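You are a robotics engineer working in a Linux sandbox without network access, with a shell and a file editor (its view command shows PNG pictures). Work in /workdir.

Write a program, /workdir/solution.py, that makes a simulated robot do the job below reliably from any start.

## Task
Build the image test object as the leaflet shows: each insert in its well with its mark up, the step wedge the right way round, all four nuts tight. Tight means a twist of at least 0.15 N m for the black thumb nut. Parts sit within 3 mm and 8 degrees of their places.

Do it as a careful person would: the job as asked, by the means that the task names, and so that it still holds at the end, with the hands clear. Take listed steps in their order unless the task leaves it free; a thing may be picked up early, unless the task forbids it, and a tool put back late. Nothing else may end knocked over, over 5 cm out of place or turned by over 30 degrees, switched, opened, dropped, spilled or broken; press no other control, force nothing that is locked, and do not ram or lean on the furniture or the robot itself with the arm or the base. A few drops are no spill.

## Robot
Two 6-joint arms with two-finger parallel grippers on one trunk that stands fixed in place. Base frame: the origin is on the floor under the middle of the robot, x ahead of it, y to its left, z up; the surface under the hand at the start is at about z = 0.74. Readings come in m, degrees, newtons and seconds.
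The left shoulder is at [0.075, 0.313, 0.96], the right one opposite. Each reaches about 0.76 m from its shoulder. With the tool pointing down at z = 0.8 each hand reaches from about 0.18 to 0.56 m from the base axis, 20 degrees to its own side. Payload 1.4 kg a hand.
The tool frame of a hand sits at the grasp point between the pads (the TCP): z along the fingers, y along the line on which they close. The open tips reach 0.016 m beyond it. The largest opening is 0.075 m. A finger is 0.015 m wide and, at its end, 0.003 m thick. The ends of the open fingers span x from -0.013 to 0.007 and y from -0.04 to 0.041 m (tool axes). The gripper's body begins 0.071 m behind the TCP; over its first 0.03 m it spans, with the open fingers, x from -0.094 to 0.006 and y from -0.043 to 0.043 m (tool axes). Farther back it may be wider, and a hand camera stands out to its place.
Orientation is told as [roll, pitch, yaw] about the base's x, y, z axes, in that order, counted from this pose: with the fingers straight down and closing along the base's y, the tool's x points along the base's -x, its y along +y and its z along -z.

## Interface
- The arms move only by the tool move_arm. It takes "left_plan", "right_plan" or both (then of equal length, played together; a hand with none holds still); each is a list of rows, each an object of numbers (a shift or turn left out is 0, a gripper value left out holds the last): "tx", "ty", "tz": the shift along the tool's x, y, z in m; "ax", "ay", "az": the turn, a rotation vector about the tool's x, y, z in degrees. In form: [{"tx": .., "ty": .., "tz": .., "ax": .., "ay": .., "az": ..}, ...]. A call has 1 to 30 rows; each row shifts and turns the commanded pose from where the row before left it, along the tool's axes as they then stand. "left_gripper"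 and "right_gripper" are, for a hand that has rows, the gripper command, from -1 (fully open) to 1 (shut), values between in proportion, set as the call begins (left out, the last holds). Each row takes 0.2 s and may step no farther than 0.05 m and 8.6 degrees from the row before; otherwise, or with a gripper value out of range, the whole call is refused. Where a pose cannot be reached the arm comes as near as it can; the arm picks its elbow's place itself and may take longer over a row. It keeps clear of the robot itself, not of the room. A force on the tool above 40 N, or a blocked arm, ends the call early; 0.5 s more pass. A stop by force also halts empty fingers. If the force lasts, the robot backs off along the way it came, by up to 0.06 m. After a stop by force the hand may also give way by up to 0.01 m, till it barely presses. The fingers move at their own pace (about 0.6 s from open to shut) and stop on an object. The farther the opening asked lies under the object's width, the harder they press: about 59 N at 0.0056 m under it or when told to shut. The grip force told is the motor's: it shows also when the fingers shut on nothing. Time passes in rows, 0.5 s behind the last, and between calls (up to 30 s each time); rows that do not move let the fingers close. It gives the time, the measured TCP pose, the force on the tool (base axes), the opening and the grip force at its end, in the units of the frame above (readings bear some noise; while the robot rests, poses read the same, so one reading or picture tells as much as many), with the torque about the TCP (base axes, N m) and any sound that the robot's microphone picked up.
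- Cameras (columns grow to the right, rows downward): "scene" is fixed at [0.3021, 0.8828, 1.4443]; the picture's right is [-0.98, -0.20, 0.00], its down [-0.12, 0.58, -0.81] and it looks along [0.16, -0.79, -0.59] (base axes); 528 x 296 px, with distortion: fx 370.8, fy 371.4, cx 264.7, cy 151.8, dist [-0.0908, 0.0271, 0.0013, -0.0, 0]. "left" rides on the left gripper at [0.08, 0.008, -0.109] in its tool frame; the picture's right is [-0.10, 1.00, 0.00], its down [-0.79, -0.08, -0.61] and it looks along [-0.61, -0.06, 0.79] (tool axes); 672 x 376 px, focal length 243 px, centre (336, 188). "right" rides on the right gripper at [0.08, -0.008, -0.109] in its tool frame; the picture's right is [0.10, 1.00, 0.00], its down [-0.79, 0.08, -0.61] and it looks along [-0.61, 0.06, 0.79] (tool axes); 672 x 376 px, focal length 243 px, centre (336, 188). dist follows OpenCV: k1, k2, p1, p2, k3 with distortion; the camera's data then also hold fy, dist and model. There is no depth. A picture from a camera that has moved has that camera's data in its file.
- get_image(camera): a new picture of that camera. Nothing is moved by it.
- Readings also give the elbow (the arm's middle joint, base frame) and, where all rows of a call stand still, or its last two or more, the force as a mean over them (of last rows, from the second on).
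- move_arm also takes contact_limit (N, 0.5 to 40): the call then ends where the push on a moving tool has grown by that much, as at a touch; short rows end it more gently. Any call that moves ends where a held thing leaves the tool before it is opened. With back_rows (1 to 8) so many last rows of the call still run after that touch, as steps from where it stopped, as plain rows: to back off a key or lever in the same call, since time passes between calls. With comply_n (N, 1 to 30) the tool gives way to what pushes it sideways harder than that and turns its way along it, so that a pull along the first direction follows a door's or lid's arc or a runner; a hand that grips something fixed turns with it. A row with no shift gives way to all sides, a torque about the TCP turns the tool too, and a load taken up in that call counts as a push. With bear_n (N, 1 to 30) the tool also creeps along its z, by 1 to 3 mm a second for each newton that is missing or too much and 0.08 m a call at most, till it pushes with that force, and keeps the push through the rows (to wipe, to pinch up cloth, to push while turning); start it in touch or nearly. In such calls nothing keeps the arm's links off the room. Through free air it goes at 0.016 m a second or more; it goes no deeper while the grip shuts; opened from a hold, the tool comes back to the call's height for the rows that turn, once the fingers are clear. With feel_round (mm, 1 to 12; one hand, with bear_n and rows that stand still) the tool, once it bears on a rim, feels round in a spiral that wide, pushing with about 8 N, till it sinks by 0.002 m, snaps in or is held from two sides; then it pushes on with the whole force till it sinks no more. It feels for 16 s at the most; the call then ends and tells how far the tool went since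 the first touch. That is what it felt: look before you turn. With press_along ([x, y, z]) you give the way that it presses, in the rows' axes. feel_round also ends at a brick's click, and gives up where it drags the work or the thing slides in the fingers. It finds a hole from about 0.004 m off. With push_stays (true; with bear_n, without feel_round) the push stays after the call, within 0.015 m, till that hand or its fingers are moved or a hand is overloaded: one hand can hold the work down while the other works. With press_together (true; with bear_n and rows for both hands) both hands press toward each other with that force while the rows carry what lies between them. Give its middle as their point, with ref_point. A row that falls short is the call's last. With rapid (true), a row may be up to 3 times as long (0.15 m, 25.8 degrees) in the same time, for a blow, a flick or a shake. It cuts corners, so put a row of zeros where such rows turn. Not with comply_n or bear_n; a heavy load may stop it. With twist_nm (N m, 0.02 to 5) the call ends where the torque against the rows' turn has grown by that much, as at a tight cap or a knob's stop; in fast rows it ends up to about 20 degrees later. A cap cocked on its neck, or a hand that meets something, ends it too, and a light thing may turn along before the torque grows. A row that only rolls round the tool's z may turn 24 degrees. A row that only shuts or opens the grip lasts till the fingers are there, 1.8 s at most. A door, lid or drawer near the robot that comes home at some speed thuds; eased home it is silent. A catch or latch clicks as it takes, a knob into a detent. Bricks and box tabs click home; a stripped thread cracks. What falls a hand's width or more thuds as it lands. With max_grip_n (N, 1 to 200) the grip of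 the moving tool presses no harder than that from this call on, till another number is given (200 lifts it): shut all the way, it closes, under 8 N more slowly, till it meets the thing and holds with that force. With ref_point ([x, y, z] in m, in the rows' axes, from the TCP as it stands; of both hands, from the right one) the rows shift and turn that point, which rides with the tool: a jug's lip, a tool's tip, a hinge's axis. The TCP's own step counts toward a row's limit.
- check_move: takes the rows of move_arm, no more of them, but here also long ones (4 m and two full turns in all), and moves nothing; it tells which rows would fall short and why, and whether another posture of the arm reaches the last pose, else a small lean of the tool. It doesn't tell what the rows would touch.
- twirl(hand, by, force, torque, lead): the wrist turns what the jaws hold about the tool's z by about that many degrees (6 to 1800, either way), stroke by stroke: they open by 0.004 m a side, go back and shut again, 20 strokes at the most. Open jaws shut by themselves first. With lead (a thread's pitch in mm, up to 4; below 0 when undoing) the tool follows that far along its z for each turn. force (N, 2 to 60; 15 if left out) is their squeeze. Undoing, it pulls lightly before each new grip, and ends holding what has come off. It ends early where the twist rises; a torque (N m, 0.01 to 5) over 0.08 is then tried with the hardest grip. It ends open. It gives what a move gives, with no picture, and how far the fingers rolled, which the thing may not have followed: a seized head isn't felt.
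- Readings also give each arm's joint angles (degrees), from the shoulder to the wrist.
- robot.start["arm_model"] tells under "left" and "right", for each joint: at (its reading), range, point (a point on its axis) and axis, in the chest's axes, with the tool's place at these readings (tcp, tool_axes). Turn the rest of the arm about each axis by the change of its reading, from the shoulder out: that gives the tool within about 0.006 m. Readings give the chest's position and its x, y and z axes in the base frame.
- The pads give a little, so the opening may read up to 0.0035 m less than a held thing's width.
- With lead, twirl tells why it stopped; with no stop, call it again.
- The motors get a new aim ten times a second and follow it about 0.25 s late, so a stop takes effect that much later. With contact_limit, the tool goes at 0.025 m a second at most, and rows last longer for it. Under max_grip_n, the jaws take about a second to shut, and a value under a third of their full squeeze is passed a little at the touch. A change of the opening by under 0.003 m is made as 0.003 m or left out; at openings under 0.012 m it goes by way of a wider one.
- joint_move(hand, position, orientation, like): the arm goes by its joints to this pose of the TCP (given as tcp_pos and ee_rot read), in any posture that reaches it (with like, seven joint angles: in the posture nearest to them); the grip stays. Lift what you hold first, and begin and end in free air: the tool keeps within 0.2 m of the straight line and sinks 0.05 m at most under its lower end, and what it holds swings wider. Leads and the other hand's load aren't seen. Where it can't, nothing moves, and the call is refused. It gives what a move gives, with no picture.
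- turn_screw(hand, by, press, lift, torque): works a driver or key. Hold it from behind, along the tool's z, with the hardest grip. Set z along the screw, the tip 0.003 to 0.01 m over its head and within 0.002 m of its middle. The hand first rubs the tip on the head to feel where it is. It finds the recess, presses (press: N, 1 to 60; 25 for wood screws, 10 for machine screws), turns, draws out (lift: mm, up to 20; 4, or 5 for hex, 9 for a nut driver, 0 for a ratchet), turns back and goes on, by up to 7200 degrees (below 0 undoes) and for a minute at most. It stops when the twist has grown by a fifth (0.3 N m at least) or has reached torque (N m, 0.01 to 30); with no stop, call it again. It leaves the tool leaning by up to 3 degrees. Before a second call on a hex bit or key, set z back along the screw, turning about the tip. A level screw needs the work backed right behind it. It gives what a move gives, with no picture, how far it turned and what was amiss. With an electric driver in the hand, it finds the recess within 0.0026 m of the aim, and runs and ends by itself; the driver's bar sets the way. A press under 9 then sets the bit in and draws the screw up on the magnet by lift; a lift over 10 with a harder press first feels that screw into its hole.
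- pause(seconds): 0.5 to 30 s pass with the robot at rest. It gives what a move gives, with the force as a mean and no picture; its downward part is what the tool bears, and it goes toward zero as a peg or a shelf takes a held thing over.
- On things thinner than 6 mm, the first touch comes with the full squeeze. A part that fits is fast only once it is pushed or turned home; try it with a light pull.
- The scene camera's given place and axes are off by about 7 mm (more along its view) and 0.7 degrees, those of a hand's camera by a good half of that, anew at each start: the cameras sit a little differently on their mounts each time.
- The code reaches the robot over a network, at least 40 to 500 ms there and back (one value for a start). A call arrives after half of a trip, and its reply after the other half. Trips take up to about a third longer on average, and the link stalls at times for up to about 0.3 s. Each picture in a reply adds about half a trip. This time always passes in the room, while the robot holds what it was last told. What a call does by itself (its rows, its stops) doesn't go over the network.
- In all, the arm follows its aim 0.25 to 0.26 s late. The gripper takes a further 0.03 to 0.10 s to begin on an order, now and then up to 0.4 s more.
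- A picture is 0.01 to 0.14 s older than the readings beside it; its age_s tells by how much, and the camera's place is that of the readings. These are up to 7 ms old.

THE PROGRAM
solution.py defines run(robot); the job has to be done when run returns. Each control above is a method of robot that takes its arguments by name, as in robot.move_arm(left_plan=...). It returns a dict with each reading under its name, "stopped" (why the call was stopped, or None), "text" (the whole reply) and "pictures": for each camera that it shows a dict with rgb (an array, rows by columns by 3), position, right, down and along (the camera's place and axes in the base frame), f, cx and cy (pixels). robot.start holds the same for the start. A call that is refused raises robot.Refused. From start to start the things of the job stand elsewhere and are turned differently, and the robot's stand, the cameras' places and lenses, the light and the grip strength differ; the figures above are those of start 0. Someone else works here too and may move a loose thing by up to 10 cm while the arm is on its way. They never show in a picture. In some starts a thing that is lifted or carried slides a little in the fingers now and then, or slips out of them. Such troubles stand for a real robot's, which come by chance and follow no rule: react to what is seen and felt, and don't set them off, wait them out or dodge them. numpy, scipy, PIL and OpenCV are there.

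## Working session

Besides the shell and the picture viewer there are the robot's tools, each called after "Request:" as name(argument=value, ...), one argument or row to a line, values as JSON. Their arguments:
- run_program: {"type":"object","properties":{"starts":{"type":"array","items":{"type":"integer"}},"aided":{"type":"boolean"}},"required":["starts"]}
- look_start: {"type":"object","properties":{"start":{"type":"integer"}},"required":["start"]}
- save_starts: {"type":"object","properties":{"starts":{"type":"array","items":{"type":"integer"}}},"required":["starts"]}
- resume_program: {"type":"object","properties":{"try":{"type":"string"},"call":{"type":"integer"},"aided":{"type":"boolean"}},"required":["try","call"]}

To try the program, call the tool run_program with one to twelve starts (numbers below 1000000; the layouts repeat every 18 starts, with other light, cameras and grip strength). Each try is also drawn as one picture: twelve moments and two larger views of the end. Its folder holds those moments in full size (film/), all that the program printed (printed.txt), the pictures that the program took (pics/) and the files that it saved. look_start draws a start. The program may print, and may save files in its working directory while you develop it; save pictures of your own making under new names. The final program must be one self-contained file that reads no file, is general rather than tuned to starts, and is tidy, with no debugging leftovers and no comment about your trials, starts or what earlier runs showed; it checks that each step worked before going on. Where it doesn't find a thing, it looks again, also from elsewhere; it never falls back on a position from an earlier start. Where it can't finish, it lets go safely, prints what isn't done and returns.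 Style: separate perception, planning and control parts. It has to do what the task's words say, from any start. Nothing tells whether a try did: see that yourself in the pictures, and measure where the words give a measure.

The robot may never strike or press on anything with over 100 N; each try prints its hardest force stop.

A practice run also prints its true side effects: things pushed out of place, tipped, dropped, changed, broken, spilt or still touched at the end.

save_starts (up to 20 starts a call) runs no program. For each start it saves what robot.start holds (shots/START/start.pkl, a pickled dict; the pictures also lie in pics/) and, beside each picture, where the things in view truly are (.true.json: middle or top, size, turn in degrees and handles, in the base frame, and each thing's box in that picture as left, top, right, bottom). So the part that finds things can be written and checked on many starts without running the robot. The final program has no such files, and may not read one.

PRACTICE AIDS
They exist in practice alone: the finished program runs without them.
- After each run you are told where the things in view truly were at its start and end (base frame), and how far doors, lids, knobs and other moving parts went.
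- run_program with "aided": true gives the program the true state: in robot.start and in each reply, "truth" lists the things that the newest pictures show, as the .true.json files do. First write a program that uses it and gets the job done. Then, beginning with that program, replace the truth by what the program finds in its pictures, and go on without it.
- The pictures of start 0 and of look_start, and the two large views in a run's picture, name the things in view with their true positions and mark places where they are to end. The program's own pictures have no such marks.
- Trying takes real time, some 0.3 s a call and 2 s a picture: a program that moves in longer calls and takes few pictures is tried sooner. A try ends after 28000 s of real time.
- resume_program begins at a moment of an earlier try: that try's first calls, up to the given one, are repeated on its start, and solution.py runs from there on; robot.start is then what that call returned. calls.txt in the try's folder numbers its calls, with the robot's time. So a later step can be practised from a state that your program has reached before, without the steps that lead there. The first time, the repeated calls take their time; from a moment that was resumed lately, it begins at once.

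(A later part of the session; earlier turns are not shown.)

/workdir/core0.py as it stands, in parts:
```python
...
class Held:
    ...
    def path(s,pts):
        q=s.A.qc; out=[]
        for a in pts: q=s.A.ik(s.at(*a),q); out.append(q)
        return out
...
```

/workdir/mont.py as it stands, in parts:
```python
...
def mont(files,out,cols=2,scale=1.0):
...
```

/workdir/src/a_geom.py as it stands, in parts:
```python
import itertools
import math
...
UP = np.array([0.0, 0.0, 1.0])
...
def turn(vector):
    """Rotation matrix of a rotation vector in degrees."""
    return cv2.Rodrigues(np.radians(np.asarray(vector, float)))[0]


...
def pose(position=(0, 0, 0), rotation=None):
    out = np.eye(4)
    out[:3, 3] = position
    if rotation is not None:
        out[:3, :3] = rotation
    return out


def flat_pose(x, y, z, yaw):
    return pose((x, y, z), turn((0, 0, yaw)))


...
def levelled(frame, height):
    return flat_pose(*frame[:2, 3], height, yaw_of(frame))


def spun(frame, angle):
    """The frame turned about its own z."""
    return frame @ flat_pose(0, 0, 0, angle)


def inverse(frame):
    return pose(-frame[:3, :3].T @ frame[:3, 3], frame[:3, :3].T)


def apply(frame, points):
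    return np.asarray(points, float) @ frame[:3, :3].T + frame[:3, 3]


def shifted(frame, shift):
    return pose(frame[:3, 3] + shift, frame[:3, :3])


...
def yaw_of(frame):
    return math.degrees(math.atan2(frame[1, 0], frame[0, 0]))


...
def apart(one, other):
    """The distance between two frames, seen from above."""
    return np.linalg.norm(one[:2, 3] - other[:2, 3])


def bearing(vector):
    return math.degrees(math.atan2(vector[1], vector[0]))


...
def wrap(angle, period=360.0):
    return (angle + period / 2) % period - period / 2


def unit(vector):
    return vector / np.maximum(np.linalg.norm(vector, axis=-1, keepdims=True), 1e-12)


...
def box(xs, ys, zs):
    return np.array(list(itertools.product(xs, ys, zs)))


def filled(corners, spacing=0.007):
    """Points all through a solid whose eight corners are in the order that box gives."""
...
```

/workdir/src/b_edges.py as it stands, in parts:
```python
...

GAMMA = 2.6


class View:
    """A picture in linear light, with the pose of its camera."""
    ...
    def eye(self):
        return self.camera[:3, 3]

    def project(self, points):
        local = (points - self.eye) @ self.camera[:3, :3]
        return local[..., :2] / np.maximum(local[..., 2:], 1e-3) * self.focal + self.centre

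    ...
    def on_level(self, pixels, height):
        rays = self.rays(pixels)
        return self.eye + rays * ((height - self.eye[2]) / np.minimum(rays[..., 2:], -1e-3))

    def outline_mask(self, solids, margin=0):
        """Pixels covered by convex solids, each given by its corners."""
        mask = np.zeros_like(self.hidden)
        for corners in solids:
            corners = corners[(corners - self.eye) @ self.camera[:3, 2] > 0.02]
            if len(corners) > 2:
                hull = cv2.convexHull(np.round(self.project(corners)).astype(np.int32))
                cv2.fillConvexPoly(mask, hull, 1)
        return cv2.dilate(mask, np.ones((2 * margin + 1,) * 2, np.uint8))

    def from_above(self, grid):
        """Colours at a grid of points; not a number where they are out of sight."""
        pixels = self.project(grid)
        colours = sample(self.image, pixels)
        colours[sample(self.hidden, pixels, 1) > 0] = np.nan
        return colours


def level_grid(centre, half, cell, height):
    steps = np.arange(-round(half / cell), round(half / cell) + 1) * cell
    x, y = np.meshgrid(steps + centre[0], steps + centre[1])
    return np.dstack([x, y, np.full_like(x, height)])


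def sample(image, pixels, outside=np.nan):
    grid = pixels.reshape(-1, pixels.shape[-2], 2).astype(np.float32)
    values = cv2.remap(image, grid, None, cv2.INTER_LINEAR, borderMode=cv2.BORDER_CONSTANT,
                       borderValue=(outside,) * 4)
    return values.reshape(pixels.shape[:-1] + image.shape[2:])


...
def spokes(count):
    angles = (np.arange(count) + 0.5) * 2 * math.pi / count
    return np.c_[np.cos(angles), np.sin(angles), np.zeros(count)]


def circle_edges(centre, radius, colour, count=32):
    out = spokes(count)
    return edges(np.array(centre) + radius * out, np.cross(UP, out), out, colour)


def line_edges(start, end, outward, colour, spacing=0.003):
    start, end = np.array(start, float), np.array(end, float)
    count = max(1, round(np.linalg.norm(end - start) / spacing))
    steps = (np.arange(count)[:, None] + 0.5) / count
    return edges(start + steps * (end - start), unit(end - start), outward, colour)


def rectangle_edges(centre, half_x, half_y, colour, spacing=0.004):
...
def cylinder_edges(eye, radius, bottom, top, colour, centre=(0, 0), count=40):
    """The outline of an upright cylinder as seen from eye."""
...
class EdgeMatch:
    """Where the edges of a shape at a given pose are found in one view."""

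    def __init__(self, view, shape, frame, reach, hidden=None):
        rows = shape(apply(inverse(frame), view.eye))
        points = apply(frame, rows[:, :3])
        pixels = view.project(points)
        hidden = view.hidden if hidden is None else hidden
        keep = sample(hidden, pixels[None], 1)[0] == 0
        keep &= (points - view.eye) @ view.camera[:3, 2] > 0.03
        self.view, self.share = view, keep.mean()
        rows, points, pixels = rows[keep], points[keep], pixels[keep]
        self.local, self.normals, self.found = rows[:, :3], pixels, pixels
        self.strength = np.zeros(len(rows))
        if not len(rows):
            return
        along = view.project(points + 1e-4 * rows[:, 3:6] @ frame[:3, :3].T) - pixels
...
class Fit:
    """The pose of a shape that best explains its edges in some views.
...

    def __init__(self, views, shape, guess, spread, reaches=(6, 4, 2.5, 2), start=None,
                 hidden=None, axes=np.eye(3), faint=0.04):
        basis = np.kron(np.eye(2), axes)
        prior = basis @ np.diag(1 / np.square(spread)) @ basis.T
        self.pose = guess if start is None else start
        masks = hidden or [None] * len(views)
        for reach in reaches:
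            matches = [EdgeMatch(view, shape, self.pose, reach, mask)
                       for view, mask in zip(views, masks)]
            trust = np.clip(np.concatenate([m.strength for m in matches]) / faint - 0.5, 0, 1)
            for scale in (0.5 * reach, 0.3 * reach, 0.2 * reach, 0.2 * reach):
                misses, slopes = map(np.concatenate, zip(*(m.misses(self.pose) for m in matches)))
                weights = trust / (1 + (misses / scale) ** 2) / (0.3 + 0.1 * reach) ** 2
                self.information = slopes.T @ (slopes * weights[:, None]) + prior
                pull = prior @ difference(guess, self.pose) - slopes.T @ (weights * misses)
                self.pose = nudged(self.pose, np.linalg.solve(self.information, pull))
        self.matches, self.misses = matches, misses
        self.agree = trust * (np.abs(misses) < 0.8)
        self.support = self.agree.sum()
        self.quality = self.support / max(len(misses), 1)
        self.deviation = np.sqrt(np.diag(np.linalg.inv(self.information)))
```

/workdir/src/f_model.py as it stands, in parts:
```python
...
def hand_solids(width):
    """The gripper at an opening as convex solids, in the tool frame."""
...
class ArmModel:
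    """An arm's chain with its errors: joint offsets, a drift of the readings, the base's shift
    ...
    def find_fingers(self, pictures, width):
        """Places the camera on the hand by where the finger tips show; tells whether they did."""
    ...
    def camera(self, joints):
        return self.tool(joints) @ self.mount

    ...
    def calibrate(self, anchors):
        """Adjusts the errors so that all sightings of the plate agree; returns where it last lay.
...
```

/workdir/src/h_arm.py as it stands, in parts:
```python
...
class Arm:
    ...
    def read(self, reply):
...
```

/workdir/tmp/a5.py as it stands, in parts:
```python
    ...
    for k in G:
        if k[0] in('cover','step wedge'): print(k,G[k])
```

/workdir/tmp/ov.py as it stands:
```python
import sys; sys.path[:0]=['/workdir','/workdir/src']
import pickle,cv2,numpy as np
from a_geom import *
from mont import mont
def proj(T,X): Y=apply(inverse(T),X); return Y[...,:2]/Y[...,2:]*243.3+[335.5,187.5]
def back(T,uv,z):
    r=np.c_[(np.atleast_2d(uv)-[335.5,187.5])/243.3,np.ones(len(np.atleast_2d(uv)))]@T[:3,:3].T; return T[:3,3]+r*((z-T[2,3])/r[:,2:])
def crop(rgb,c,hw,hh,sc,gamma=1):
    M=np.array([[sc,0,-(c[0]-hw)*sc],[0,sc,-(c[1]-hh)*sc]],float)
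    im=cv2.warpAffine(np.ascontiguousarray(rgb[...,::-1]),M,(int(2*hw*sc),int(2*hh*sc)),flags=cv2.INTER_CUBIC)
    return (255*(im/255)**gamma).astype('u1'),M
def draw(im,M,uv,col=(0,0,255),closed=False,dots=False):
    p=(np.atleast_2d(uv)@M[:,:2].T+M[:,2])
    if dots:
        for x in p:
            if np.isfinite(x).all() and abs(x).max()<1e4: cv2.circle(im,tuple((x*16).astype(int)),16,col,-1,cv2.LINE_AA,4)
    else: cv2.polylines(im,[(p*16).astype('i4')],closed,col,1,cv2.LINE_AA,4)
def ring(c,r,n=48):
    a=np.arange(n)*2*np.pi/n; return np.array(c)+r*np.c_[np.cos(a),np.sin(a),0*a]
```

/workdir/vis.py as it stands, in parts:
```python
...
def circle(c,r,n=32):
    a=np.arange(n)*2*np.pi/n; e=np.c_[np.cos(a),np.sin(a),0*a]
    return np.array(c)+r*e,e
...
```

```bash
cd /workdir; cat > src/c_plate.py <<'E'
from b_edges import *
# ----------------------------------------------------------------------------
# Perception: the pink plate (+x toward its slot, +y away from its chest wall side)
# ----------------------------------------------------------------------------

TABLE = 0.74
PLATE_TOP = 0.76
PLATE_HALF = np.array([0.1, 0.0675])
WELL_RADIUS, WELL_DEPTH = 0.0115, 0.01
WELLS = {(column, row): (-0.016 + 0.038 * column, 0.038 * row) for column in (-1, 0, 1) for row in (-1, 0, 1)}
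SLOT, SLOT_HALF = (0.05925, 0.0), (0.00875, 0.03675)
STUDS = [(-0.086, -0.054), (0.086, 0.054), (-0.086, 0.054), (0.086, -0.054)]
STUD_RADIUS, STUD_HEIGHT = 0.003, 0.031
TABLE_COLOUR = np.array([0.72, 1.3, 0.98])
WORK_CENTRE = np.array([0.45, 0.0, PLATE_TOP])
PINK = (1, -0.3, 0)


def colour_gains(view):
    """White balance that gives the bare table its usual colour."""
    colours = view.from_above(level_grid(WORK_CENTRE - (0.1, 0, 0), 0.2, 0.005, TABLE))
    colours = colours[np.isfinite(colours).all(2)] + 1e-3
    shares = colours / colours.mean(1, keepdims=True)
    greenness = shares[:, 1] - shares[:, 0]
    return np.float32(TABLE_COLOUR / np.median(shares[greenness >= np.percentile(greenness, 60)], 0))


def plate_shape(seats):
    """Edges of the plate's face and of the tops of the parts in these seats."""
    face = np.vstack([circle_edges((*well, 0), WELL_RADIUS, PINK, 24) for well in WELLS.values()]
                     + [rectangle_edges((*SLOT, 0), *SLOT_HALF, PINK)])
    face[:, 6:9] *= -1
    face = np.vstack([face, rectangle_edges((0, 0, 0), *PLATE_HALF, PINK)])
    posts = np.array([(x, y, STUD_RADIUS, STUD_HEIGHT) for x, y in STUDS]
                     + [post for seat in seats for post in seat.kind.posts(seat.frame)])
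    tops = [seat.kind.top + np.r_[seat.frame[:3, 3], np.zeros(9)] for seat in seats]

    def shape(eye):
        sight = eye - face[:, :3]
        slope = (sight[:, :2] / sight[:, 2:])[:, None]
        offset = posts[:, :2] - face[:, None, :2]
        height = np.clip((offset * slope).sum(2) / (np.square(slope).sum(2) + 1e-9), 0, posts[:, 3])
        gaps = np.linalg.norm(offset - slope * height[..., None], axis=2) - posts[:, 2]
        return np.vstack([face[gaps.min(1) > 0.0015]] + tops)
    return shape


def plate_template(cell, yaw, scale):
    x, y, _ = np.moveaxis(level_grid((0, 0), 0.135, cell, 0) @ turn((0, 0, yaw)) / scale, 2, 0)
    beyond = np.maximum(np.abs(x) - PLATE_HALF[0], np.abs(y) - PLATE_HALF[1])
    template = np.select([beyond < 0, beyond < 0.014], [1.0, -1.0])
    for well in WELLS.values():
        template[np.hypot(x - well[0], y - well[1]) < WELL_RADIUS] = -2
    template[(np.abs(x - SLOT[0]) < SLOT_HALF[0]) & (np.abs(y) < SLOT_HALF[1])] = -2
    return np.float32(template / scale)


def plate_guesses(view, centre, distance, yaws):
    """The likeliest poses of the plate within some distance of centre, best first."""
    cell = 0.003
    grid = level_grid(centre, distance + 0.135, cell, PLATE_TOP)
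    red, green, blue = np.moveaxis(view.from_above(grid), 2, 0)
    pink = np.nan_to_num(np.tanh(((red - green) / (red + green + 0.01) - 0.07) / 0.06))
    pink[blue < 0.2 * red] = -1
    found = []
    for yaw in yaws:
        for scale in (0.9, 1.0, 1.1):
            template = plate_template(cell, yaw, scale)
            _, score, _, (column, row) = cv2.minMaxLoc(cv2.matchTemplate(pink, template, cv2.TM_CCORR))
            middle = grid[row + len(template) // 2, column + len(template) // 2]
            found.append((score, flat_pose(*(view.eye + (middle - view.eye) / scale), yaw)))
    guesses = [guess for _, guess in sorted(found, key=lambda entry: -entry[0])[:4]]
    return guesses + [spun(guesses[0], 180)]


def fit_plate(view, seats, guesses, spread):
    """The best fit of the plate from some guesses; None if it does not show."""
    shape = plate_shape(seats)
    best = max((Fit([view], shape, guess, spread, (9, 7, 5, 4, 3, 2.5, 2, 2)) for guess in guesses),
               key=lambda fit: fit.support)
    return best if best.support > 90 and best.quality > 0.6 else None
E
python3 - <<'E'
s=open('src/b_edges.py').read()
s=s.replace('''GAMMA = 2.6
''','''GAMMA = 2.6
WHITE, BLACK, ANY = np.full(3, 1 / 3), np.full(3, -1 / 3), np.zeros(3)
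''')
s=s.replace('''    def outline_mask(self, solids, margin=0):
        """Pixels covered by convex solids, each given by its corners."""
''','''    def without(self, solids, margin):
        """The same view with convex solids, each given by its corners, counted as hiding it."""
''')
s=s.replace('''        return cv2.dilate(mask, np.ones((2 * margin + 1,) * 2, np.uint8))
''','''        view = copy.copy(self)
        view.hidden = self.hidden | cv2.dilate(mask, np.ones((2 * margin + 1,) * 2, np.uint8))
        return view
''')
s=s.replace('''    def __init__(self, view, shape, frame, reach, hidden=None):''','''    def __init__(self, view, shape, frame, reach):''')
s=s.replace('''        hidden = view.hidden if hidden is None else hidden
        keep = sample(hidden, pixels[None], 1)[0] == 0''','''        keep = sample(view.hidden, pixels[None], 1)[0] == 0''')
s=s.replace('''    def __init__(self, views, shape, guess, spread, reaches=(6, 4, 2.5, 2), start=None,
                 hidden=None, axes=np.eye(3), faint=0.04):''','''    def __init__(self, views, shape, guess, spread, reaches=(6, 4, 2.5, 2), start=None, axes=np.eye(3)):''')
s=s.replace('''        masks = hidden or [None] * len(views)
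''','')
s=s.replace('''[EdgeMatch(view, shape, self.pose, reach, mask)
                       for view, mask in zip(views, masks)]''','[EdgeMatch(view, shape, self.pose, reach) for view in views]')
s=s.replace("/ faint - 0.5","/ FAINT - 0.5").replace("GAMMA = 2.6\n","GAMMA = 2.6\nFAINT = 0.04\n")
open('src/b_edges.py','w').write(s)
s=open('src/a_geom.py').read()
s=s.replace("import itertools","import copy\nimport itertools")
open('src/a_geom.py','w').write(s)
E
cat > src/d_parts.py <<'E'
from c_plate import *
# ----------------------------------------------------------------------------
# Perception: the kinds of loose part
# ----------------------------------------------------------------------------

TRAY_FLOOR = 0.744
CELL = 0.0015
GREY_HUE, TABLE_HUE, PLATE_HUE = (0.32, 0.355, 0.325), TABLE_COLOUR / 3, (0.45, 0.285, 0.265)


def likeness(colours, hue, tolerance):
    """How like a hue some colours are, whatever their brightness; 0 where out of sight."""
    shares = (colours + 5e-4) / (colours + 5e-4).sum(-1, keepdims=True)
    return np.nan_to_num(np.exp(-(np.linalg.norm(shares - np.float32(hue), axis=-1) / tolerance) ** 4))


def prominence(light):
    """The logarithm of each cell's brightness over that of its surroundings."""
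    levels = 40 * np.log(np.nan_to_num(light, nan=0.15) / 0.002 + 1)
    return (levels - cv2.medianBlur(np.uint8(np.minimum(levels, 255)), 41)) / 40


def whiteness(colours):
    return likeness(colours, GREY_HUE, 0.09) * np.clip(prominence(colours.min(2)) / 0.8, 0, 1)


def blackness(colours):
    return likeness(colours, GREY_HUE, 0.14) * np.clip(-prominence(colours.max(2)) / 0.8, 0, 1)


def peaks(score, least, most=14):
    """Cells whose score is the highest of their neighbourhood, best first."""
    rows, columns = np.nonzero((score == cv2.dilate(score, np.ones((15, 15), np.uint8))) & (score > least))
    return sorted(zip(rows, columns), key=lambda cell: -score[cell])[:most]


def ring_edges(centre, outer, inner, count):
    hole = circle_edges(centre, inner, BLACK, round(count * inner / outer) + 4)
    return np.vstack([circle_edges(centre, outer, WHITE, count), hole])


def floor_height(view, point):
    """The height of what a thing near this point stands on, by the colour around it."""
    around = view.from_above((point * (1, 1, 0) + TRAY_FLOOR * UP + 0.024 * spokes(24))[None])
    votes = [likeness(around, hue, 0.06).sum() for hue in (GREY_HUE, TABLE_HUE, PLATE_HUE)]
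    return (TRAY_FLOOR, TABLE, PLATE_TOP)[np.argmax(votes)]


class Kind:
    """What all kinds share. A part's frame is at half its height, with z up as it stands.

    symmetry is the turn after which it looks the same (0: any), width what the fingers span,
    grip how far over its foot they end, and top holds the edges that show once it is seated.
    """

    symmetry, weight, hue = 0, 0.0, GREY_HUE
    top = np.zeros((0, 12))

    def __init__(self, name, width, height, grip):
        self.name, self.width, self.height, self.grip = name, width, height, grip

    def takes(self, yaws):
        """Whether a hand at these yaws to the part can take it."""
        return np.ones(len(yaws), bool)

    def posts(self, frame):
        """Upright cylinders (x, y, radius, top) that hide what the part hides."""
        return []

    def with_mark(self, view, frame):
        """The frame turned to where the part's mark points."""
        return frame


class Round(Kind):
    """A cylinder, perhaps with a bore and on a thin neck. contrast is how it differs from the ground."""

    def __init__(self, name, radius, height, grip, hue, contrast, bore=0.0, neck=0.0):
        super().__init__(name, 2 * radius, height, grip)
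        self.radius, self.hue, self.contrast, self.bore, self.neck = radius, hue, np.array(contrast), bore, neck
        self.white = self.contrast.sum() > 0
        self.corners = np.vstack([radius * spokes(12) + end * UP * height / 2 for end in (-1, 1)])
        self.bulk = self.corners

    def shape(self, eye):
        half = self.height / 2
        rows = [cylinder_edges(eye, self.radius, self.neck - half, half, ANY if self.white else self.contrast)]
        if abs(eye[2]) - half > 0.25 * np.linalg.norm(eye):
            face = (0, 0, math.copysign(half, eye[2]))
            if eye[2] > 0:
                rows.append(self.top)
            if self.white:
                rows.append(ring_edges(face, self.radius, self.bore, 24))
            elif self.bore:
                rows.append(circle_edges(face, self.bore, BLACK, 10))
        return np.vstack(rows)

    def patches(self, eye):
        """Points of the surface that face the eye, and their hues."""
        around, sight = spokes(24), unit(eye)
        side = [self.radius * out + UP * (self.neck / 2 + (self.height - self.neck) * share)
                for out in around[around @ sight > 0.35] for share in (-0.25, 0, 0.25)]
        end = [0.6 * self.radius * out + UP * math.copysign(self.height / 2, eye[2])
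               for out in around if abs(sight[2]) > 0.35]
        end_hue = GREY_HUE if len(self.top) and eye[2] > 0 else self.hue
        return np.array(side + end), np.array([self.hue] * len(side) + [end_hue] * len(end))

    def blocks(self, frame):
        """The room that the part takes, as rows of x, y, yaw, half sizes, rounding and top."""
        axis, top = frame[:3, 2], apply(frame, self.corners)[:, 2].max()
        return [(*frame[:2, 3], bearing(axis), self.height / 2 * math.hypot(*axis[:2]), 0, self.radius, top)]

    def posts(self, frame):
        return [(*frame[:2, 3], self.radius, frame[2, 3] + self.height / 2)]

    def guesses(self, view, centre, distance):
        """For each spot that looks like this kind: poses that stand, and poses that have fallen."""
        grid = level_grid(centre, distance, CELL, TRAY_FLOOR + self.height * (0.4 if len(self.top) else 0.8))
        colours = view.from_above(grid)
        evidence = (whiteness(colours) if self.white else blackness(colours) if self.hue == GREY_HUE
                    else likeness(colours, self.hue, 0.19))
        for cell in peaks(cv2.GaussianBlur(evidence, (0, 0), 0.7 * self.radius / CELL), 0.13):
            pixel = view.project(grid[cell])
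            floor = floor_height(view, view.on_level(pixel, TRAY_FLOOR + 0.008))
            spot = view.on_level(pixel, floor + grid[0, 0, 2] - TRAY_FLOOR) * (1, 1, 0)
            away = 0.005 * unit((spot - view.eye) * (1, 1, 0))
            standing = [pose(spot + k * away + UP * (floor + self.height / 2)) for k in (0, 1, -1)]
            middle = view.on_level(pixel, floor + self.radius)
            fallen = [pose(middle, turn((0, 0, yaw)) @ turn((0, 90, 0))) for yaw in range(0, 360, 30)]
            yield standing, fallen + [frame @ pose(rotation=turn((180, 0, 0))) for frame in standing]


class Insert(Round):
    """An insert. The dark mark on its white label repeats so many times a turn, first at mark_yaw."""

    def __init__(self, name, hue, contrast, repeats=0, mark_yaw=0):
        super().__init__(name, 0.011, 0.028, 0.014, hue, contrast)
        self.repeats, self.mark_yaw, self.symmetry = repeats, mark_yaw, repeats and 360 // repeats
        self.top = circle_edges((0, 0, self.height / 2), 0.0086, -self.contrast, 24)

    def with_mark(self, view, frame):
        if not self.repeats:
            return frame
        rings = np.linspace(0.0035, 0.0055, 5)[:, None, None] * spokes(60) + UP * self.height / 2
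        light = sample(view.image, view.project(apply(frame, rings)), 0).sum((0, 2))
        wave = -light @ (spokes(60) @ (1, 1j, 0)) ** self.repeats
        return spun(frame, np.degrees(np.angle(wave)) / self.repeats - self.mark_yaw)


class Wedge(Kind):
    """The step wedge, with its high end toward its +y."""

    symmetry, weight = 360, 0.6
    treads = [(0.0144 * (step - 2), 0.002 + 0.003 * step) for step in range(5)]
    corners = box((-0.008, 0.008), (-0.036, 0.036), (-0.014, 0.014)) - np.outer([0, 1, 0, 0] * 2, 0.012 * UP)
    bulk = filled(corners)

    def takes(self, yaws):
        return yaws % 180 == 90

    def shape(self, eye):
        def across(y, z, side, colour):
            return line_edges((-0.006, y, z), (0.006, y, z), (0, side, 0), colour, 0.002)

        rows = [line_edges((side * 0.008, y - 0.006, z), (side * 0.008, y + 0.006, z), (side, 0, 0), ANY, 0.002)
                for y, z in self.treads for side in (1, -1)]
        rows += [across(-0.036, 0.002, -1, ANY), across(0.036, 0.014, 1, ANY)]
        for y, z in self.treads[1:]:
            if y - 0.0072 - eye[1] > 0.2 * np.linalg.norm(eye):
                rows += [across(y - 0.0072, z, -1, WHITE), across(y - 0.0072, z - 0.003, 1, WHITE)]
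        return np.vstack(rows)

    def patches(self, eye):
        points = np.array([(x, y, z) for y, z in self.treads for x in (-0.004, 0.004)])
        return points, np.array([self.hue] * len(points))

    def blocks(self, frame):
        return [(*frame[:2, 3], bearing(frame[:3, 1]), 0.036, 0.008 + 0.006 * abs(frame[2, 0]), 0,
                 apply(frame, self.corners)[:, 2].max())]

    def posts(self, frame):
        return [(x, y, 0.01, z) for x, y, z in apply(frame, [(0, y, z) for y, z in self.treads])]

    def guesses(self, view, centre, distance):
        grid = level_grid(centre, distance + 0.05, CELL, TRAY_FLOOR + 0.022)
        evidence = whiteness(view.from_above(grid)) ** 0.5
        yaws, scores = range(0, 180, 10), []
        for yaw in yaws:
            x, y, _ = np.moveaxis(np.abs(level_grid((0, 0), 0.048, CELL, 0) @ turn((0, 0, yaw))), 2, 0)
            bar = (x < 0.008) & (y < 0.036)
            rim = (x < 0.016) & (y < 0.046) & ~bar
            scores.append(cv2.filter2D(evidence, -1, np.float32(bar / bar.sum() - rim / rim.sum())))
        for cell in peaks(np.max(scores, 0), 0.2, 4):
            floor = floor_height(view, grid[cell])
            middle = view.on_level(view.project(grid[cell]), floor + 0.022) - 0.008 * UP
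            yaw = yaws[np.argmax([score[cell] for score in scores])]
            yield [flat_pose(*middle, yaw + spin) for spin in (0, 8, -8, 180, 188, 172)], []


class Cover(Kind):
    """The clear cover, which shows only by the white rims of its holes and of its collar."""

    symmetry, weight, sheet = 180, 1.9, 0.006
    holes = np.array([(x, y, -0.0035) for x, y in STUDS])
    corners = box(*np.outer(PLATE_HALF, (-1, 1)), (-0.0095, -0.0035))
    bulk = filled(corners, 0.008)
    top = np.vstack([ring_edges(hole, 0.0083, 0.0037, 16) for hole in holes]
                    + [ring_edges((0, 0, 0.0095), 0.018, 0.013, 20)])

    def takes(self, yaws):
        """Only so do the rims of two holes show while it is held."""
        return np.abs(wrap(yaws - 90, 180)) < 45

    def shape(self, eye):
        return self.top

    def patches(self, eye):
        points = np.vstack([hole + 0.006 * spokes(6) for hole in self.holes])
        return points, np.array([self.hue] * len(points))

    def blocks(self, frame):
        x, y, z = frame[:3, 3]
        return [(x, y, yaw_of(frame), *PLATE_HALF, 0, z - 0.0035), (x, y, 0, 0, 0, 0.018, z + 0.0095)]

    def posts(self, frame):
        return [(*frame[:2, 3], 0.018, frame[2, 3] + self.height / 2)]

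    def guesses(self, view, centre, distance):
        grid = level_grid(centre, distance + 0.12, CELL, TRAY_FLOOR + self.sheet)
        evidence = whiteness(view.from_above(grid))
        score = cv2.GaussianBlur(evidence, (0, 0), 0.006 / CELL) - cv2.GaussianBlur(evidence, (0, 0), 0.012 / CELL)
        spots = np.array([grid[cell] for cell in peaks(score, 0.08, 24)]).reshape(-1, 3)
        found = []
        for first, second in itertools.permutations(spots, 2):
            for one, other in itertools.combinations(self.holes[:3], 2):
                if abs(np.linalg.norm(second - first) / np.linalg.norm(other - one) - 1) < 0.05:
                    frame = flat_pose(0, 0, 0, bearing(second - first) - bearing(other - one))
                    frame = shifted(frame, (first + second) / 2 - apply(frame, (one + other) / 2))
                    collar = view.on_level(view.project(apply(frame, 0.0095 * UP)), grid[0, 0, 2])
                    marks = np.vstack([apply(frame, self.holes), collar + 0.0155 * spokes(6)])
                    cells = (marks - grid[0, 0])[None, :, :2] / CELL
                    holes, rim = sample(score, cells[:, :4], 0), sample(evidence, cells[:, 4:], 0)
                    found.append((np.minimum(holes, 0.15).sum() + 0.3 * rim.mean(), frame))
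        yield [frame for _, frame in sorted(found, key=lambda entry: -entry[0])[:6]], []


BLUE = Insert("blue insert", (0.04, 0.21, 0.75), (-0.6, -0.4, 0), repeats=2, mark_yaw=45)
YELLOW = Insert("yellow insert", (0.6, 0.39, 0.01), (0, 0, -1), repeats=5)
GREEN = Insert("green insert", (0.05, 0.78, 0.17), (-0.5, 0, -0.5))
SPACER = Round("spacer", 0.008, 0.018, 0.006, GREY_HUE, WHITE, bore=0.0036)
NUT = Round("nut", 0.012, 0.014, 0.004, GREY_HUE, BLACK, bore=0.003, neck=0.0057)
PLUG = Round("red plug", 0.012, 0.022, 0.0135, (0.8, 0.11, 0.09), (0, -0.6, -0.4))
WEDGE = Wedge("step wedge", 0.016, 0.028, 0.013)
COVER = Cover("cover", 0.036, 0.019, 0.0085)
KINDS = [BLUE, YELLOW, GREEN, PLUG, COVER, WEDGE, NUT, SPACER]


class Sighting:
    """A kind of part fitted to a view from a guess, and how well its edges and colours agree."""

    def __init__(self, view, kind, guess, spread, **options):
        fit = Fit([view], kind.shape, guess, spread, **options)
        self.kind, self.pose, self.quality = kind, fit.pose, fit.quality
        self.share = fit.matches[0].share
        points, hues = kind.patches(apply(inverse(fit.pose), view.eye))
        colours = view.from_above(apply(fit.pose, points)[None])[0]
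        seen = np.isfinite(colours).all(1)
        tolerance = 0.1 if kind.hue == GREY_HUE else 0.22
        self.colour = likeness(colours[seen], hues[seen], tolerance).sum() / max(seen.sum(), 1)
        self.score = self.colour * (fit.support - 0.5 * (len(fit.misses) - fit.support))
        self.good = self.quality > 0.55 and self.colour > 0.7 and self.share > 0.45
        self.range = np.linalg.norm(fit.pose[:3, 3] - view.eye)


def best_sighting(view, kind, guesses, spread, **options):
    sightings = [Sighting(view, kind, guess, spread, **options) for guess in guesses]
    return max(sightings, key=lambda sighting: (sighting.good, sighting.score), default=None)


def detect(view, kind, centre, distance, fallen=False):
    """All good sightings of a kind within about that distance of centre."""
    found = []
    for likely, unlikely in kind.guesses(view, centre, distance):
        best = best_sighting(view, kind, likely, [0.006, 0.006, 0.002, 0.3, 0.3, 6])
        if fallen and unlikely and not (best.good and best.quality > 0.8):
            other = best_sighting(view, kind, unlikely, [0.006, 0.006, 0.002, 0.3, 0.3, 20])
            if other.good and (not best.good or other.score > best.score):
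                best = other
        if best and best.good:
            best.pose = kind.with_mark(view, best.pose)
            found.append(best)
    return found
E
cat > src/e_bench.py <<'E'
from d_parts import *
# ----------------------------------------------------------------------------
# Perception: the leaflet's seats, and what is known of the bench
# ----------------------------------------------------------------------------


class Seat:
    """A part's place on the plate; depth is how far the part sinks from where it first touches."""

    def __init__(self, kind, place, foot, depth):
        self.kind, self.depth = kind, depth
        self.frame = pose((*place, foot + kind.height / 2))


def leaflet():
    """The seats in the order of the leaflet's steps."""
    wells = {BLUE: [(-1, 1), (0, 0), (1, -1)], YELLOW: [(0, 1), (1, 0), (-1, -1)], GREEN: [(1, 1), (-1, 0), (0, -1)]}
    deck = SPACER.height + COVER.sheet
    return ([Seat(kind, WELLS[well], -WELL_DEPTH, WELL_DEPTH) for kind in wells for well in wells[kind]]
            + [Seat(WEDGE, SLOT, -WELL_DEPTH, WELL_DEPTH)]
            + [Seat(SPACER, stud, 0, STUD_HEIGHT) for stud in STUDS]
            + [Seat(COVER, (0, 0), SPACER.height, STUD_HEIGHT - SPACER.height)]
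            + [Seat(NUT, stud, deck, STUD_HEIGHT - deck) for stud in STUDS]
            + [Seat(PLUG, (0, 0), deck, COVER.height - COVER.sheet)])


class Part:
    """A loose part as it is remembered."""

    def __init__(self, kind, frame):
        self.kind, self.pose, self.range, self.evidence = kind, frame, math.inf, 0.0

    def update(self, sighting):
        self.evidence += sighting.score * sighting.quality
        if sighting.range < 1.15 * self.range:
            self.pose, self.range = sighting.pose, sighting.range


class Ground:
    """A map of the table: where it is bare, and where something other than a tray lies on it."""

    CELL, ORIGIN, SIZE = 0.004, np.array([0.16, -0.64]), (320, 150)

    def __init__(self):
        self.grid = np.dstack([np.indices(self.SIZE)[::-1].transpose(1, 2, 0) * self.CELL + self.ORIGIN,
                               np.full(self.SIZE, TABLE)])
        self.seen, self.bare, self.tray = np.zeros((3, *self.SIZE), bool)

    def add(self, view):
        colours = cv2.blur(view.from_above(self.grid), (2, 2))
        near = np.linalg.norm(self.grid - view.eye, axis=2) < 0.45
        self.seen |= near & np.isfinite(colours).all(2)
        self.bare |= near & (likeness(colours, TABLE_HUE, 0.045) > 0.5)
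        self.tray |= near & (likeness(colours, GREY_HUE, 0.06) > 0.5)

    def clear(self, plate):
        """Takes the table under the plate, and just around it, as bare."""
        self.bare |= (np.abs(apply(inverse(plate), self.grid)[..., :2]) < PLATE_HALF + 0.012).all(2)

    def depth_in(self, area):
        """How far each cell lies within an area, specks aside."""
        area = cv2.medianBlur(np.uint8(area), 3)
        return cv2.distanceTransform(area, cv2.DIST_L2, 5) * self.CELL

    def room(self, points):
        """The distance from each point to the end of the bare table; below 0 beyond it."""
        field = self.depth_in(self.bare) - self.depth_in(~self.bare)
        cells = np.clip(np.round((points[..., :2] - self.ORIGIN) / self.CELL).astype(int), 0,
                        np.array(self.SIZE[::-1]) - 1)
        return field[cells[..., 1], cells[..., 0]]

    def heaps(self):
        """Blocks for whatever lies about that is not of the job, taken to rise steeply from its edge."""
        inside = self.depth_in(self.seen & ~self.bare & ~self.tray)[::5, ::5]
        return [(x, y, 0, 0, 0, 0.014, TABLE + min(0.02 + 2 * depth, 0.11))
                for (x, y, _), depth in zip(self.grid[::5, ::5][inside > 0.015], inside[inside > 0.015])]


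class Bench:
    """The plate, the seats that are filled, the loose parts and the ground."""

    PLATFORM = (0.0, 0.0, 0, 0.18, 0.5, 0, 0.885)
    PLATE_BOX = box(*np.outer(PLATE_HALF, (-1, 1)), (TABLE - PLATE_TOP, STUD_HEIGHT))

    def __init__(self):
        self.plate, self.filled, self.parts, self.ground = None, [], [], Ground()

    def blocks(self, but=None):
        """All that stands in the hand's way, but one part or seat, or the plate's own body."""
        rows = [self.PLATFORM] + self.ground.heaps()
        for part in self.parts:
            rows += part.kind.blocks(part.pose) if part is not but else []
        if self.plate is not None:
            plate = levelled(self.plate, PLATE_TOP)
            rows += [(*plate[:2, 3], yaw_of(plate), *PLATE_HALF, 0, PLATE_TOP)] if but is not self.plate else []
            rows += [(*apply(plate, (*stud, 0))[:2], 0, 0, 0, STUD_RADIUS, PLATE_TOP + STUD_HEIGHT) for stud in STUDS]
            for seat in self.filled:
                rows += seat.kind.blocks(plate @ seat.frame) if seat is not but else []
        return np.array(rows)

    def track_plate(self, view, distance=0.12):
        """Finds the plate in a view, near where it lay if it is still there; returns the fit or None."""
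        fit, centre = None, WORK_CENTRE
        if self.plate is not None:
            centre = self.plate[:3, 3]
            fit = fit_plate(view, self.filled, [levelled(self.plate, PLATE_TOP)], [0.008] * 3 + [1.5] * 3)
        if fit is None or fit.quality < 0.75:
            guesses = plate_guesses(view, centre, distance, range(0, 360, 6))
            fits = [fit, fit_plate(view, self.filled, guesses, [0.02] * 3 + [5] * 3)]
            fit = max(filter(None, fits), key=lambda fit: fit.support, default=None)
        if fit:
            self.plate = fit.pose
        return fit

    def observe(self, view, centre, distance, kinds=KINDS, fallen=False):
        """Remembers the parts of these kinds that show around centre, and returns them.

        Kinds that are plain to see come first and then count as hiding the view, so that their
        white or dark spots are not taken for other parts.
        """
        if fallen:
            view = view.without([apply(self.plate @ seat.frame, seat.kind.corners) for seat in self.filled
                                 if seat.kind is not COVER], 2)
        else:
            view = view.without([apply(self.plate, self.PLATE_BOX)], 2)
        found = []
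        for kind in KINDS:
            for sighting in detect(view, kind, centre, distance, fallen) if kind in kinds else []:
                if sighting.range < 0.38:
                    found.append((self.remember(sighting), sighting))
            view = view.without([apply(part.pose, kind.corners) for part in self.likeliest(kind)], 1)
        return found

    def remember(self, sighting):
        kind = sighting.kind
        known = [part for part in self.parts if part.kind is kind and apart(part.pose, sighting.pose) < 0.016]
        if not known:
            known = [Part(kind, sighting.pose)]
            self.parts += known
        known[0].update(sighting)
        return known[0]

    def missing(self, kind):
        return sum(seat.kind is kind for seat in leaflet()) - sum(seat.kind is kind for seat in self.filled)

    def likeliest(self, kind):
        """The remembered parts of a kind, no more than there can be."""
        parts = [part for part in self.parts if part.kind is kind]
        return sorted(parts, key=lambda part: -part.evidence)[:self.missing(kind)]
E
cat > dl.py <<'E'
"""dev: load logs"""
import sys,pickle,glob,time; sys.path[:0]=['/workdir','/workdir/src','/workdir/tmp']
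from ov import crop,draw,ring,mont
import importlib,os
for f in sorted(os.listdir('/workdir/src')):
    if f.endswith('.py'): globals().update({k:v for k,v in vars(importlib.import_module(f[:-3])).items() if not k.startswith('__')})
np.set_printoptions(precision=2,suppress=True,linewidth=200)
MM=np.array([1e3]*3+[1]*3)
def load(run):
    D=pickle.load(open(glob.glob('/workdir/runs/%s*/log.pkl'%run)[0] if not run.endswith('pkl') else run,'rb'))
    for l in D['log']: l['rgb']=cv2.imdecode(l['png'],1)
    return D
def mkview(l,m=None,margin=3):
    cam,tool=(m.camera(l['q']),m.tool(l['q'])) if m else (l['cam'],l['tool'])
    v=View(dict(rgb=l['rgb'],f=l['f'],cx=336,cy=188),cam,l['gains']).without([apply(tool,s) for s in hand_solids(l['w'])],margin); v.tool=tool; v.l=l
    return v
def show(v): return (255*np.clip(v.image,0,1)**(1/2.6)).astype('u1')
NAMES={'fibre':BLUE,'speck':YELLOW,'mass':GREEN,'spacer':SPACER,'nut':NUT,'plug':PLUG,'wedge':WEDGE,'cover':COVER}
def kind_of(t): return next((k for n,k in NAMES.items() if n in t['name']),None)
E
mv src/h_arm.py tmp/h_arm_old.py
cat > tmp/b5.py <<'E'
from dl import *
maps=[]
for run in sys.argv[1:]:
    D=load(run); B=Bench(); M={h:ArmModel(D['start'],h) for h in ('left','right')}; anchors={}; t0=time.time(); T={}
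    for h,m in M.items():
        L=[l for l in D['log'] if l['h']==h]
        ok=m.find_fingers([D['start']['pictures'][h],dict(rgb=L[0]['rgb'],f=L[0]['f'],cx=336,cy=188)],L[0]['w']); n=0
        for l in L[:5]:
            v=mkview(l,m); f=B.track_plate(v,.2)
            if f: m.sightings.append((l['q'],inverse(v.camera)@f.pose,f.deviation,0)); B.plate=m.calibrate(anchors); n+=1
        anchors={0:B.plate}; print(run,h,ok,n,'misfit %.2f'%m.misfit,m.errors[:6],m.errors[6:12]*1e3,m.errors[12:14],m.errors[14:17]*1e3,m.errors[17:])
    t1=time.time(); B.ground.clear(B.plate)
    for l in D['log']:
        v=mkview(l,M[l['h']]); B.ground.add(v); c=v.on_level((336,110),TABLE); B.observe(v,c,.2)
        for t in l['truth']: T[t['name'],tuple(t['centre'])]=t
    print(' time %.0f %.0f'%(t1-t0,time.time()-t1),'plate',[np.round((B.plate[:2,3]-t['centre'][:2])*1e3) for t in T.values() if 'pink' in t['name']])
    for k in KINDS:
        s=''
        for p in sorted([p for p in B.parts if p.kind is k],key=lambda p:-p.evidence):
            d=min([(p.pose[:3,3]-t['centre'] for t in T.values() if kind_of(t) is k)][0],key=np.linalg.norm,default=np.ones(3))
            s+=' %d:'%p.evidence+(('(%d,%d,%d)'%tuple(np.round(d*1e3))+('y%d'%wrap(yaw_of(p.pose)+90*(k in(BLUE,YELLOW)),k.symmetry) if k.symmetry else '')) if np.linalg.norm(d)<.03 else 'X(%.2f,%.2f)'%tuple(p.pose[:2,3]))
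        print('  ',k.name,s)
    g=B.ground; im=np.zeros((*g.SIZE,3),'u1'); im[g.seen]=(0,0,200); im[g.tray]=120; im[g.bare]=(0,160,0)
    for b in g.heaps(): cv2.circle(im,tuple(((np.array(b[:2])-g.ORIGIN)/g.CELL).astype(int)),1,(255,255,255),-1)
    maps.append(im[::-1])
mont(maps,'tmp/m.png',5,2)
E
time ./r b5 014_start4 014_start5 014_start7 014_start12 015_start0
```

```text
014_start4 left True 5 misfit 0.44 [-0.    0.16  0.05 -0.62 -2.62 -2.42] [-1.6  -2.53  0.57 -0.   -0.   -1.54] [ 0.46 -0.41] [0.45 0.69 0.05] [-0.18  0.07  0.15]
014_start4 right True 5 misfit 0.44 [-0.96  1.02  0.17 -0.83 -0.55 -2.2 ] [ 0.31  0.96  1.26 -8.63 -3.83  3.46] [-0.29 -0.56] [ 0.94 -0.11 -0.39] [-0.03 -0.2  -0.19]
 time 2 11 plate [array([-2., -9.])]
   blue insert  100:(4,-9,-3)y-1 73:(1,-12,1)y17 38:(5,-7,-1)y-1
   yellow insert  44:(4,-7,0)y0 41:(5,-6,0)y-2 31:(1,-8,0)y-1
   green insert  153:(3,-9,-2) 50:(5,-7,-1) 37:(4,-7,-1)
   red plug  59:(-6,-8,-1)
   cover  610:(-6,-11,1)y-4
   step wedge  202:(2,7,2)y0 170:(2,-22,-4)y0 11:X(0.70,0.08)
   nut  258:X(0.49,-0.19) 143:X(0.64,-0.21) 142:X(0.54,-0.20) 120:X(0.59,-0.20)
   spacer  198:(2,-8,-1) 151:(2,-9,-1) 61:X(0.44,0.45) 48:X(0.46,-0.13) 45:(3,-6,0) 23:X(0.63,-0.03)
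014_start5 left True 5 misfit 0.35 [-0.    0.84 -0.92  0.75 -1.21 -0.19] [-0.53  3.11  0.03 -0.    0.    0.75] [ 0.48 -0.13] [ 1.13  0.32 -0.48] [-0.07  0.   -0.01]
014_start5 right True 5 misfit 0.31 [ 0.04  0.27 -0.09  0.5   1.28 -0.7 ] [-1.55  3.38 -1.5  -2.01 -2.76  0.15] [-0.35 -0.29] [ 1.02 -0.23  0.  ] [-0.14  0.24 -0.06]
 time 2 11 plate [array([-3., -3.])]
   blue insert  245:(1,-1,-3)y-1 211:(0,0,-2)y0 194:(2,0,-2)y-2
   yellow insert  133:(-1,0,0)y0 74:(-1,-2,0)y0 39:(-3,-2,2)y0
   green insert  236:(-1,-1,-1) 182:(1,0,-1) 172:(3,-1,-4)
   red plug  18:(-6,-4,-3)
   cover  527:(-4,-5,-1)y0
   step wedge  334:(-1,0,-2)y0 62:(-2,-18,-3)y0 27:(0,29,2)y0 20:X(0.69,0.12) 15:X(0.70,0.01) 13:X(0.73,0.08) 11:X(0.70,-0.09)
   nut  118:X(0.59,-0.34) 98:X(0.54,-0.34) 55:X(0.49,-0.34) 43:X(0.65,-0.34)
   spacer  441:(-1,0,-2) 261:(0,0,0) 206:(-1,0,-2) 206:X(0.44,0.31) 48:X(0.45,-0.17)
014_start7 left True 5 misfit 0.35 [ 0.    0.69  0.58 -1.71 -1.62 -0.4 ] [ 1.55 -2.58 -2.11  0.    0.    5.25] [ 0.22 -0.64] [ 0.27 -0.42 -0.43] [ 0.17 -0.37  0.08]
014_start7 right True 5 misfit 0.33 [-0.52 -0.03  0.66  1.9  -0.41  1.15] [ 3.89 -1.2  -1.96  7.16 -4.73 -1.79] [-0.27 -0.56] [0.88 0.03 0.08] [-0.   -0.01  0.12]
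 time 2 10 plate [array([ 3., -7.])]
   blue insert  251:(7,-7,-2)y-1 177:(5,-8,-2)y-1 135:(6,-6,-3)y1
   yellow insert  131:(3,-9,0)y0 113:(4,-9,0)y0 37:(3,-8,1)y0
   green insert  272:(5,-6,-2) 265:(5,-7,-1) 73:(6,-6,-2)
   red plug 
   cover  453:(0,-10,-1)y0
   step wedge  318:(4,-7,-1)y0 15:X(0.72,-0.05) 12:X(0.71,-0.11) 11:X(0.72,-0.17)
   nut  47:X(0.59,-0.39) 47:X(0.65,-0.39) 45:X(0.54,-0.39) 36:X(0.49,-0.39) 7:X(0.53,0.13)
   spacer  371:(4,-7,-2) 240:(5,-7,-1) 195:X(0.45,0.25) 156:(4,-7,0)
014_start12 left True 5 misfit 0.26 [-0.   -0.01 -0.46 -2.11  3.02  0.22] [ 0.93 -0.88 -0.27 -0.    0.   -0.91] [ 0.32 -0.12] [ 1.05 -0.23 -0.26] [-0.08  0.01 -0.01]
014_start12 right True 5 misfit 0.45 [ 0.71  1.31 -0.16 -2.55  1.12  1.41] [ 4.13  1.39 -0.67  4.29  3.15  5.27] [-0.4 -0.9] [ 0.85 -0.1  -0.01] [-0.04  0.02  0.15]
 time 2 11 plate [array([16.,  8.])]
   blue insert  260:(17,12,-3)y0 178:(15,11,-3)y0 95:(13,13,1)y3
   yellow insert  142:(11,8,3)y0 81:(14,11,-2)y0 55:(12,10,3)y-1
   green insert  329:(15,11,-2) 92:(16,13,-2) 86:(13,11,0)
   red plug  35:(17,7,-3)
   cover  658:(16,7,0)y0
   step wedge  452:(13,16,3)y178 48:(12,-9,-2)y0 45:X(0.45,0.34) 33:X(0.71,0.02) 25:X(0.61,0.31) 16:X(0.72,0.21)
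   nut  190:X(0.51,-0.23) 142:(13,5,3) 115:(15,5,3) 48:(15,8,3) 13:X(0.45,0.27)
   spacer  377:(13,9,-1) 208:(12,8,0) 189:(12,10,-1) 115:(11,7,1) 68:X(0.64,-0.05) 29:X(0.47,-0.17)
015_start0 left True 4 misfit 0.71 [-0.    1.9  -0.43  0.78  2.37 -1.  ] [10.99  0.67  5.74  0.    0.   11.56] [0.33 0.44] [ 0.73  0.4  -0.36] [0.21 0.24 0.07]
015_start0 right True 5 misfit 0.32 [ 0.04  1.06  0.68  4.52  1.36 -0.63] [ 8.42 -1.55 -1.53 12.51  6.    3.26] [ 0.19 -0.01] [ 0.31  0.64 -0.05] [-0.32  0.13 -0.12]
 time 2 12 plate [array([6., 7.])]
   blue insert  36:(8,12,-2)y0
   yellow insert  52:(4,9,-1)y0
   green insert  76:(6,11,-1)
   red plug  219:(-6,7,-3)
   cover  488:(-5,1,-7)y0 19:X(0.55,-0.23)
   step wedge  44:X(0.12,-0.09) 31:X(0.57,-0.30) 20:X(0.70,-0.03) 15:X(0.53,-0.30) 14:X(0.70,0.22) 13:X(0.54,-0.27) 13:X(0.13,-0.13)
   nut  227:X(0.48,-0.28) 113:X(0.58,-0.28) 96:X(0.62,-0.28) 94:X(0.53,-0.28) 50:X(0.61,-0.28) 48:X(0.48,-0.28) 41:X(0.56,-0.28) 35:X(0.66,-0.27) 8:X(0.61,-0.21)
   spacer  62:(3,7,0) 35:X(0.46,-0.11)
real	1m5.225s
user	1m5.188s
sys	0m0.320s
```

View /workdir/tmp/m.png

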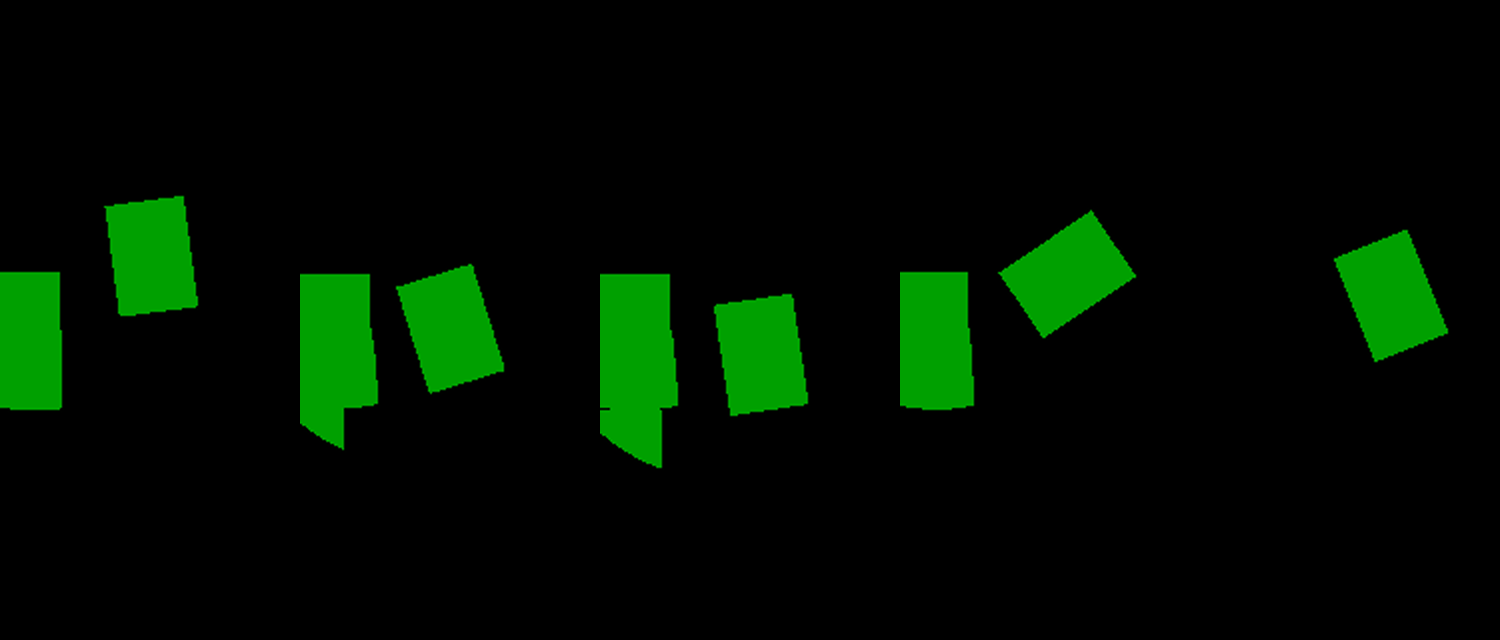

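```bash
cd /workdir; cat > tmp/b6.py <<'E'
from dl import *
ims=[]
for run in ('014_start4','014_start5','014_start7','014_start12'):
  D=load(run); c=[]
  for l in D['log']:
    v=mkview(l)
    for t in l['truth'] or []:
        if 'wedge' in t['name']:
            p=np.array(t['centre'])+.008*UP; r=np.linalg.norm(p-v.eye); uv=v.project(p)
            if 40<uv[0]<630 and 30<uv[1]<300 and not v.hidden[int(uv[1]),int(uv[0])]:
                im,M=crop(show(v),uv,13/r,13/r,r*9.5); im=cv2.resize(im,(246,246)); cv2.putText(im,'%s %.2f'%(run[9:],r),(3,14),0,.5,(0,255,255)); c.append((r,im))
  c.sort(key=lambda e:e[0]); ims+=([e[1] for e in c]+[np.zeros((246,246,3),'u1')]*6)[:6]
mont(ims,'tmp/m.png',6)
E
./r b6
```

```text
(no output)
```

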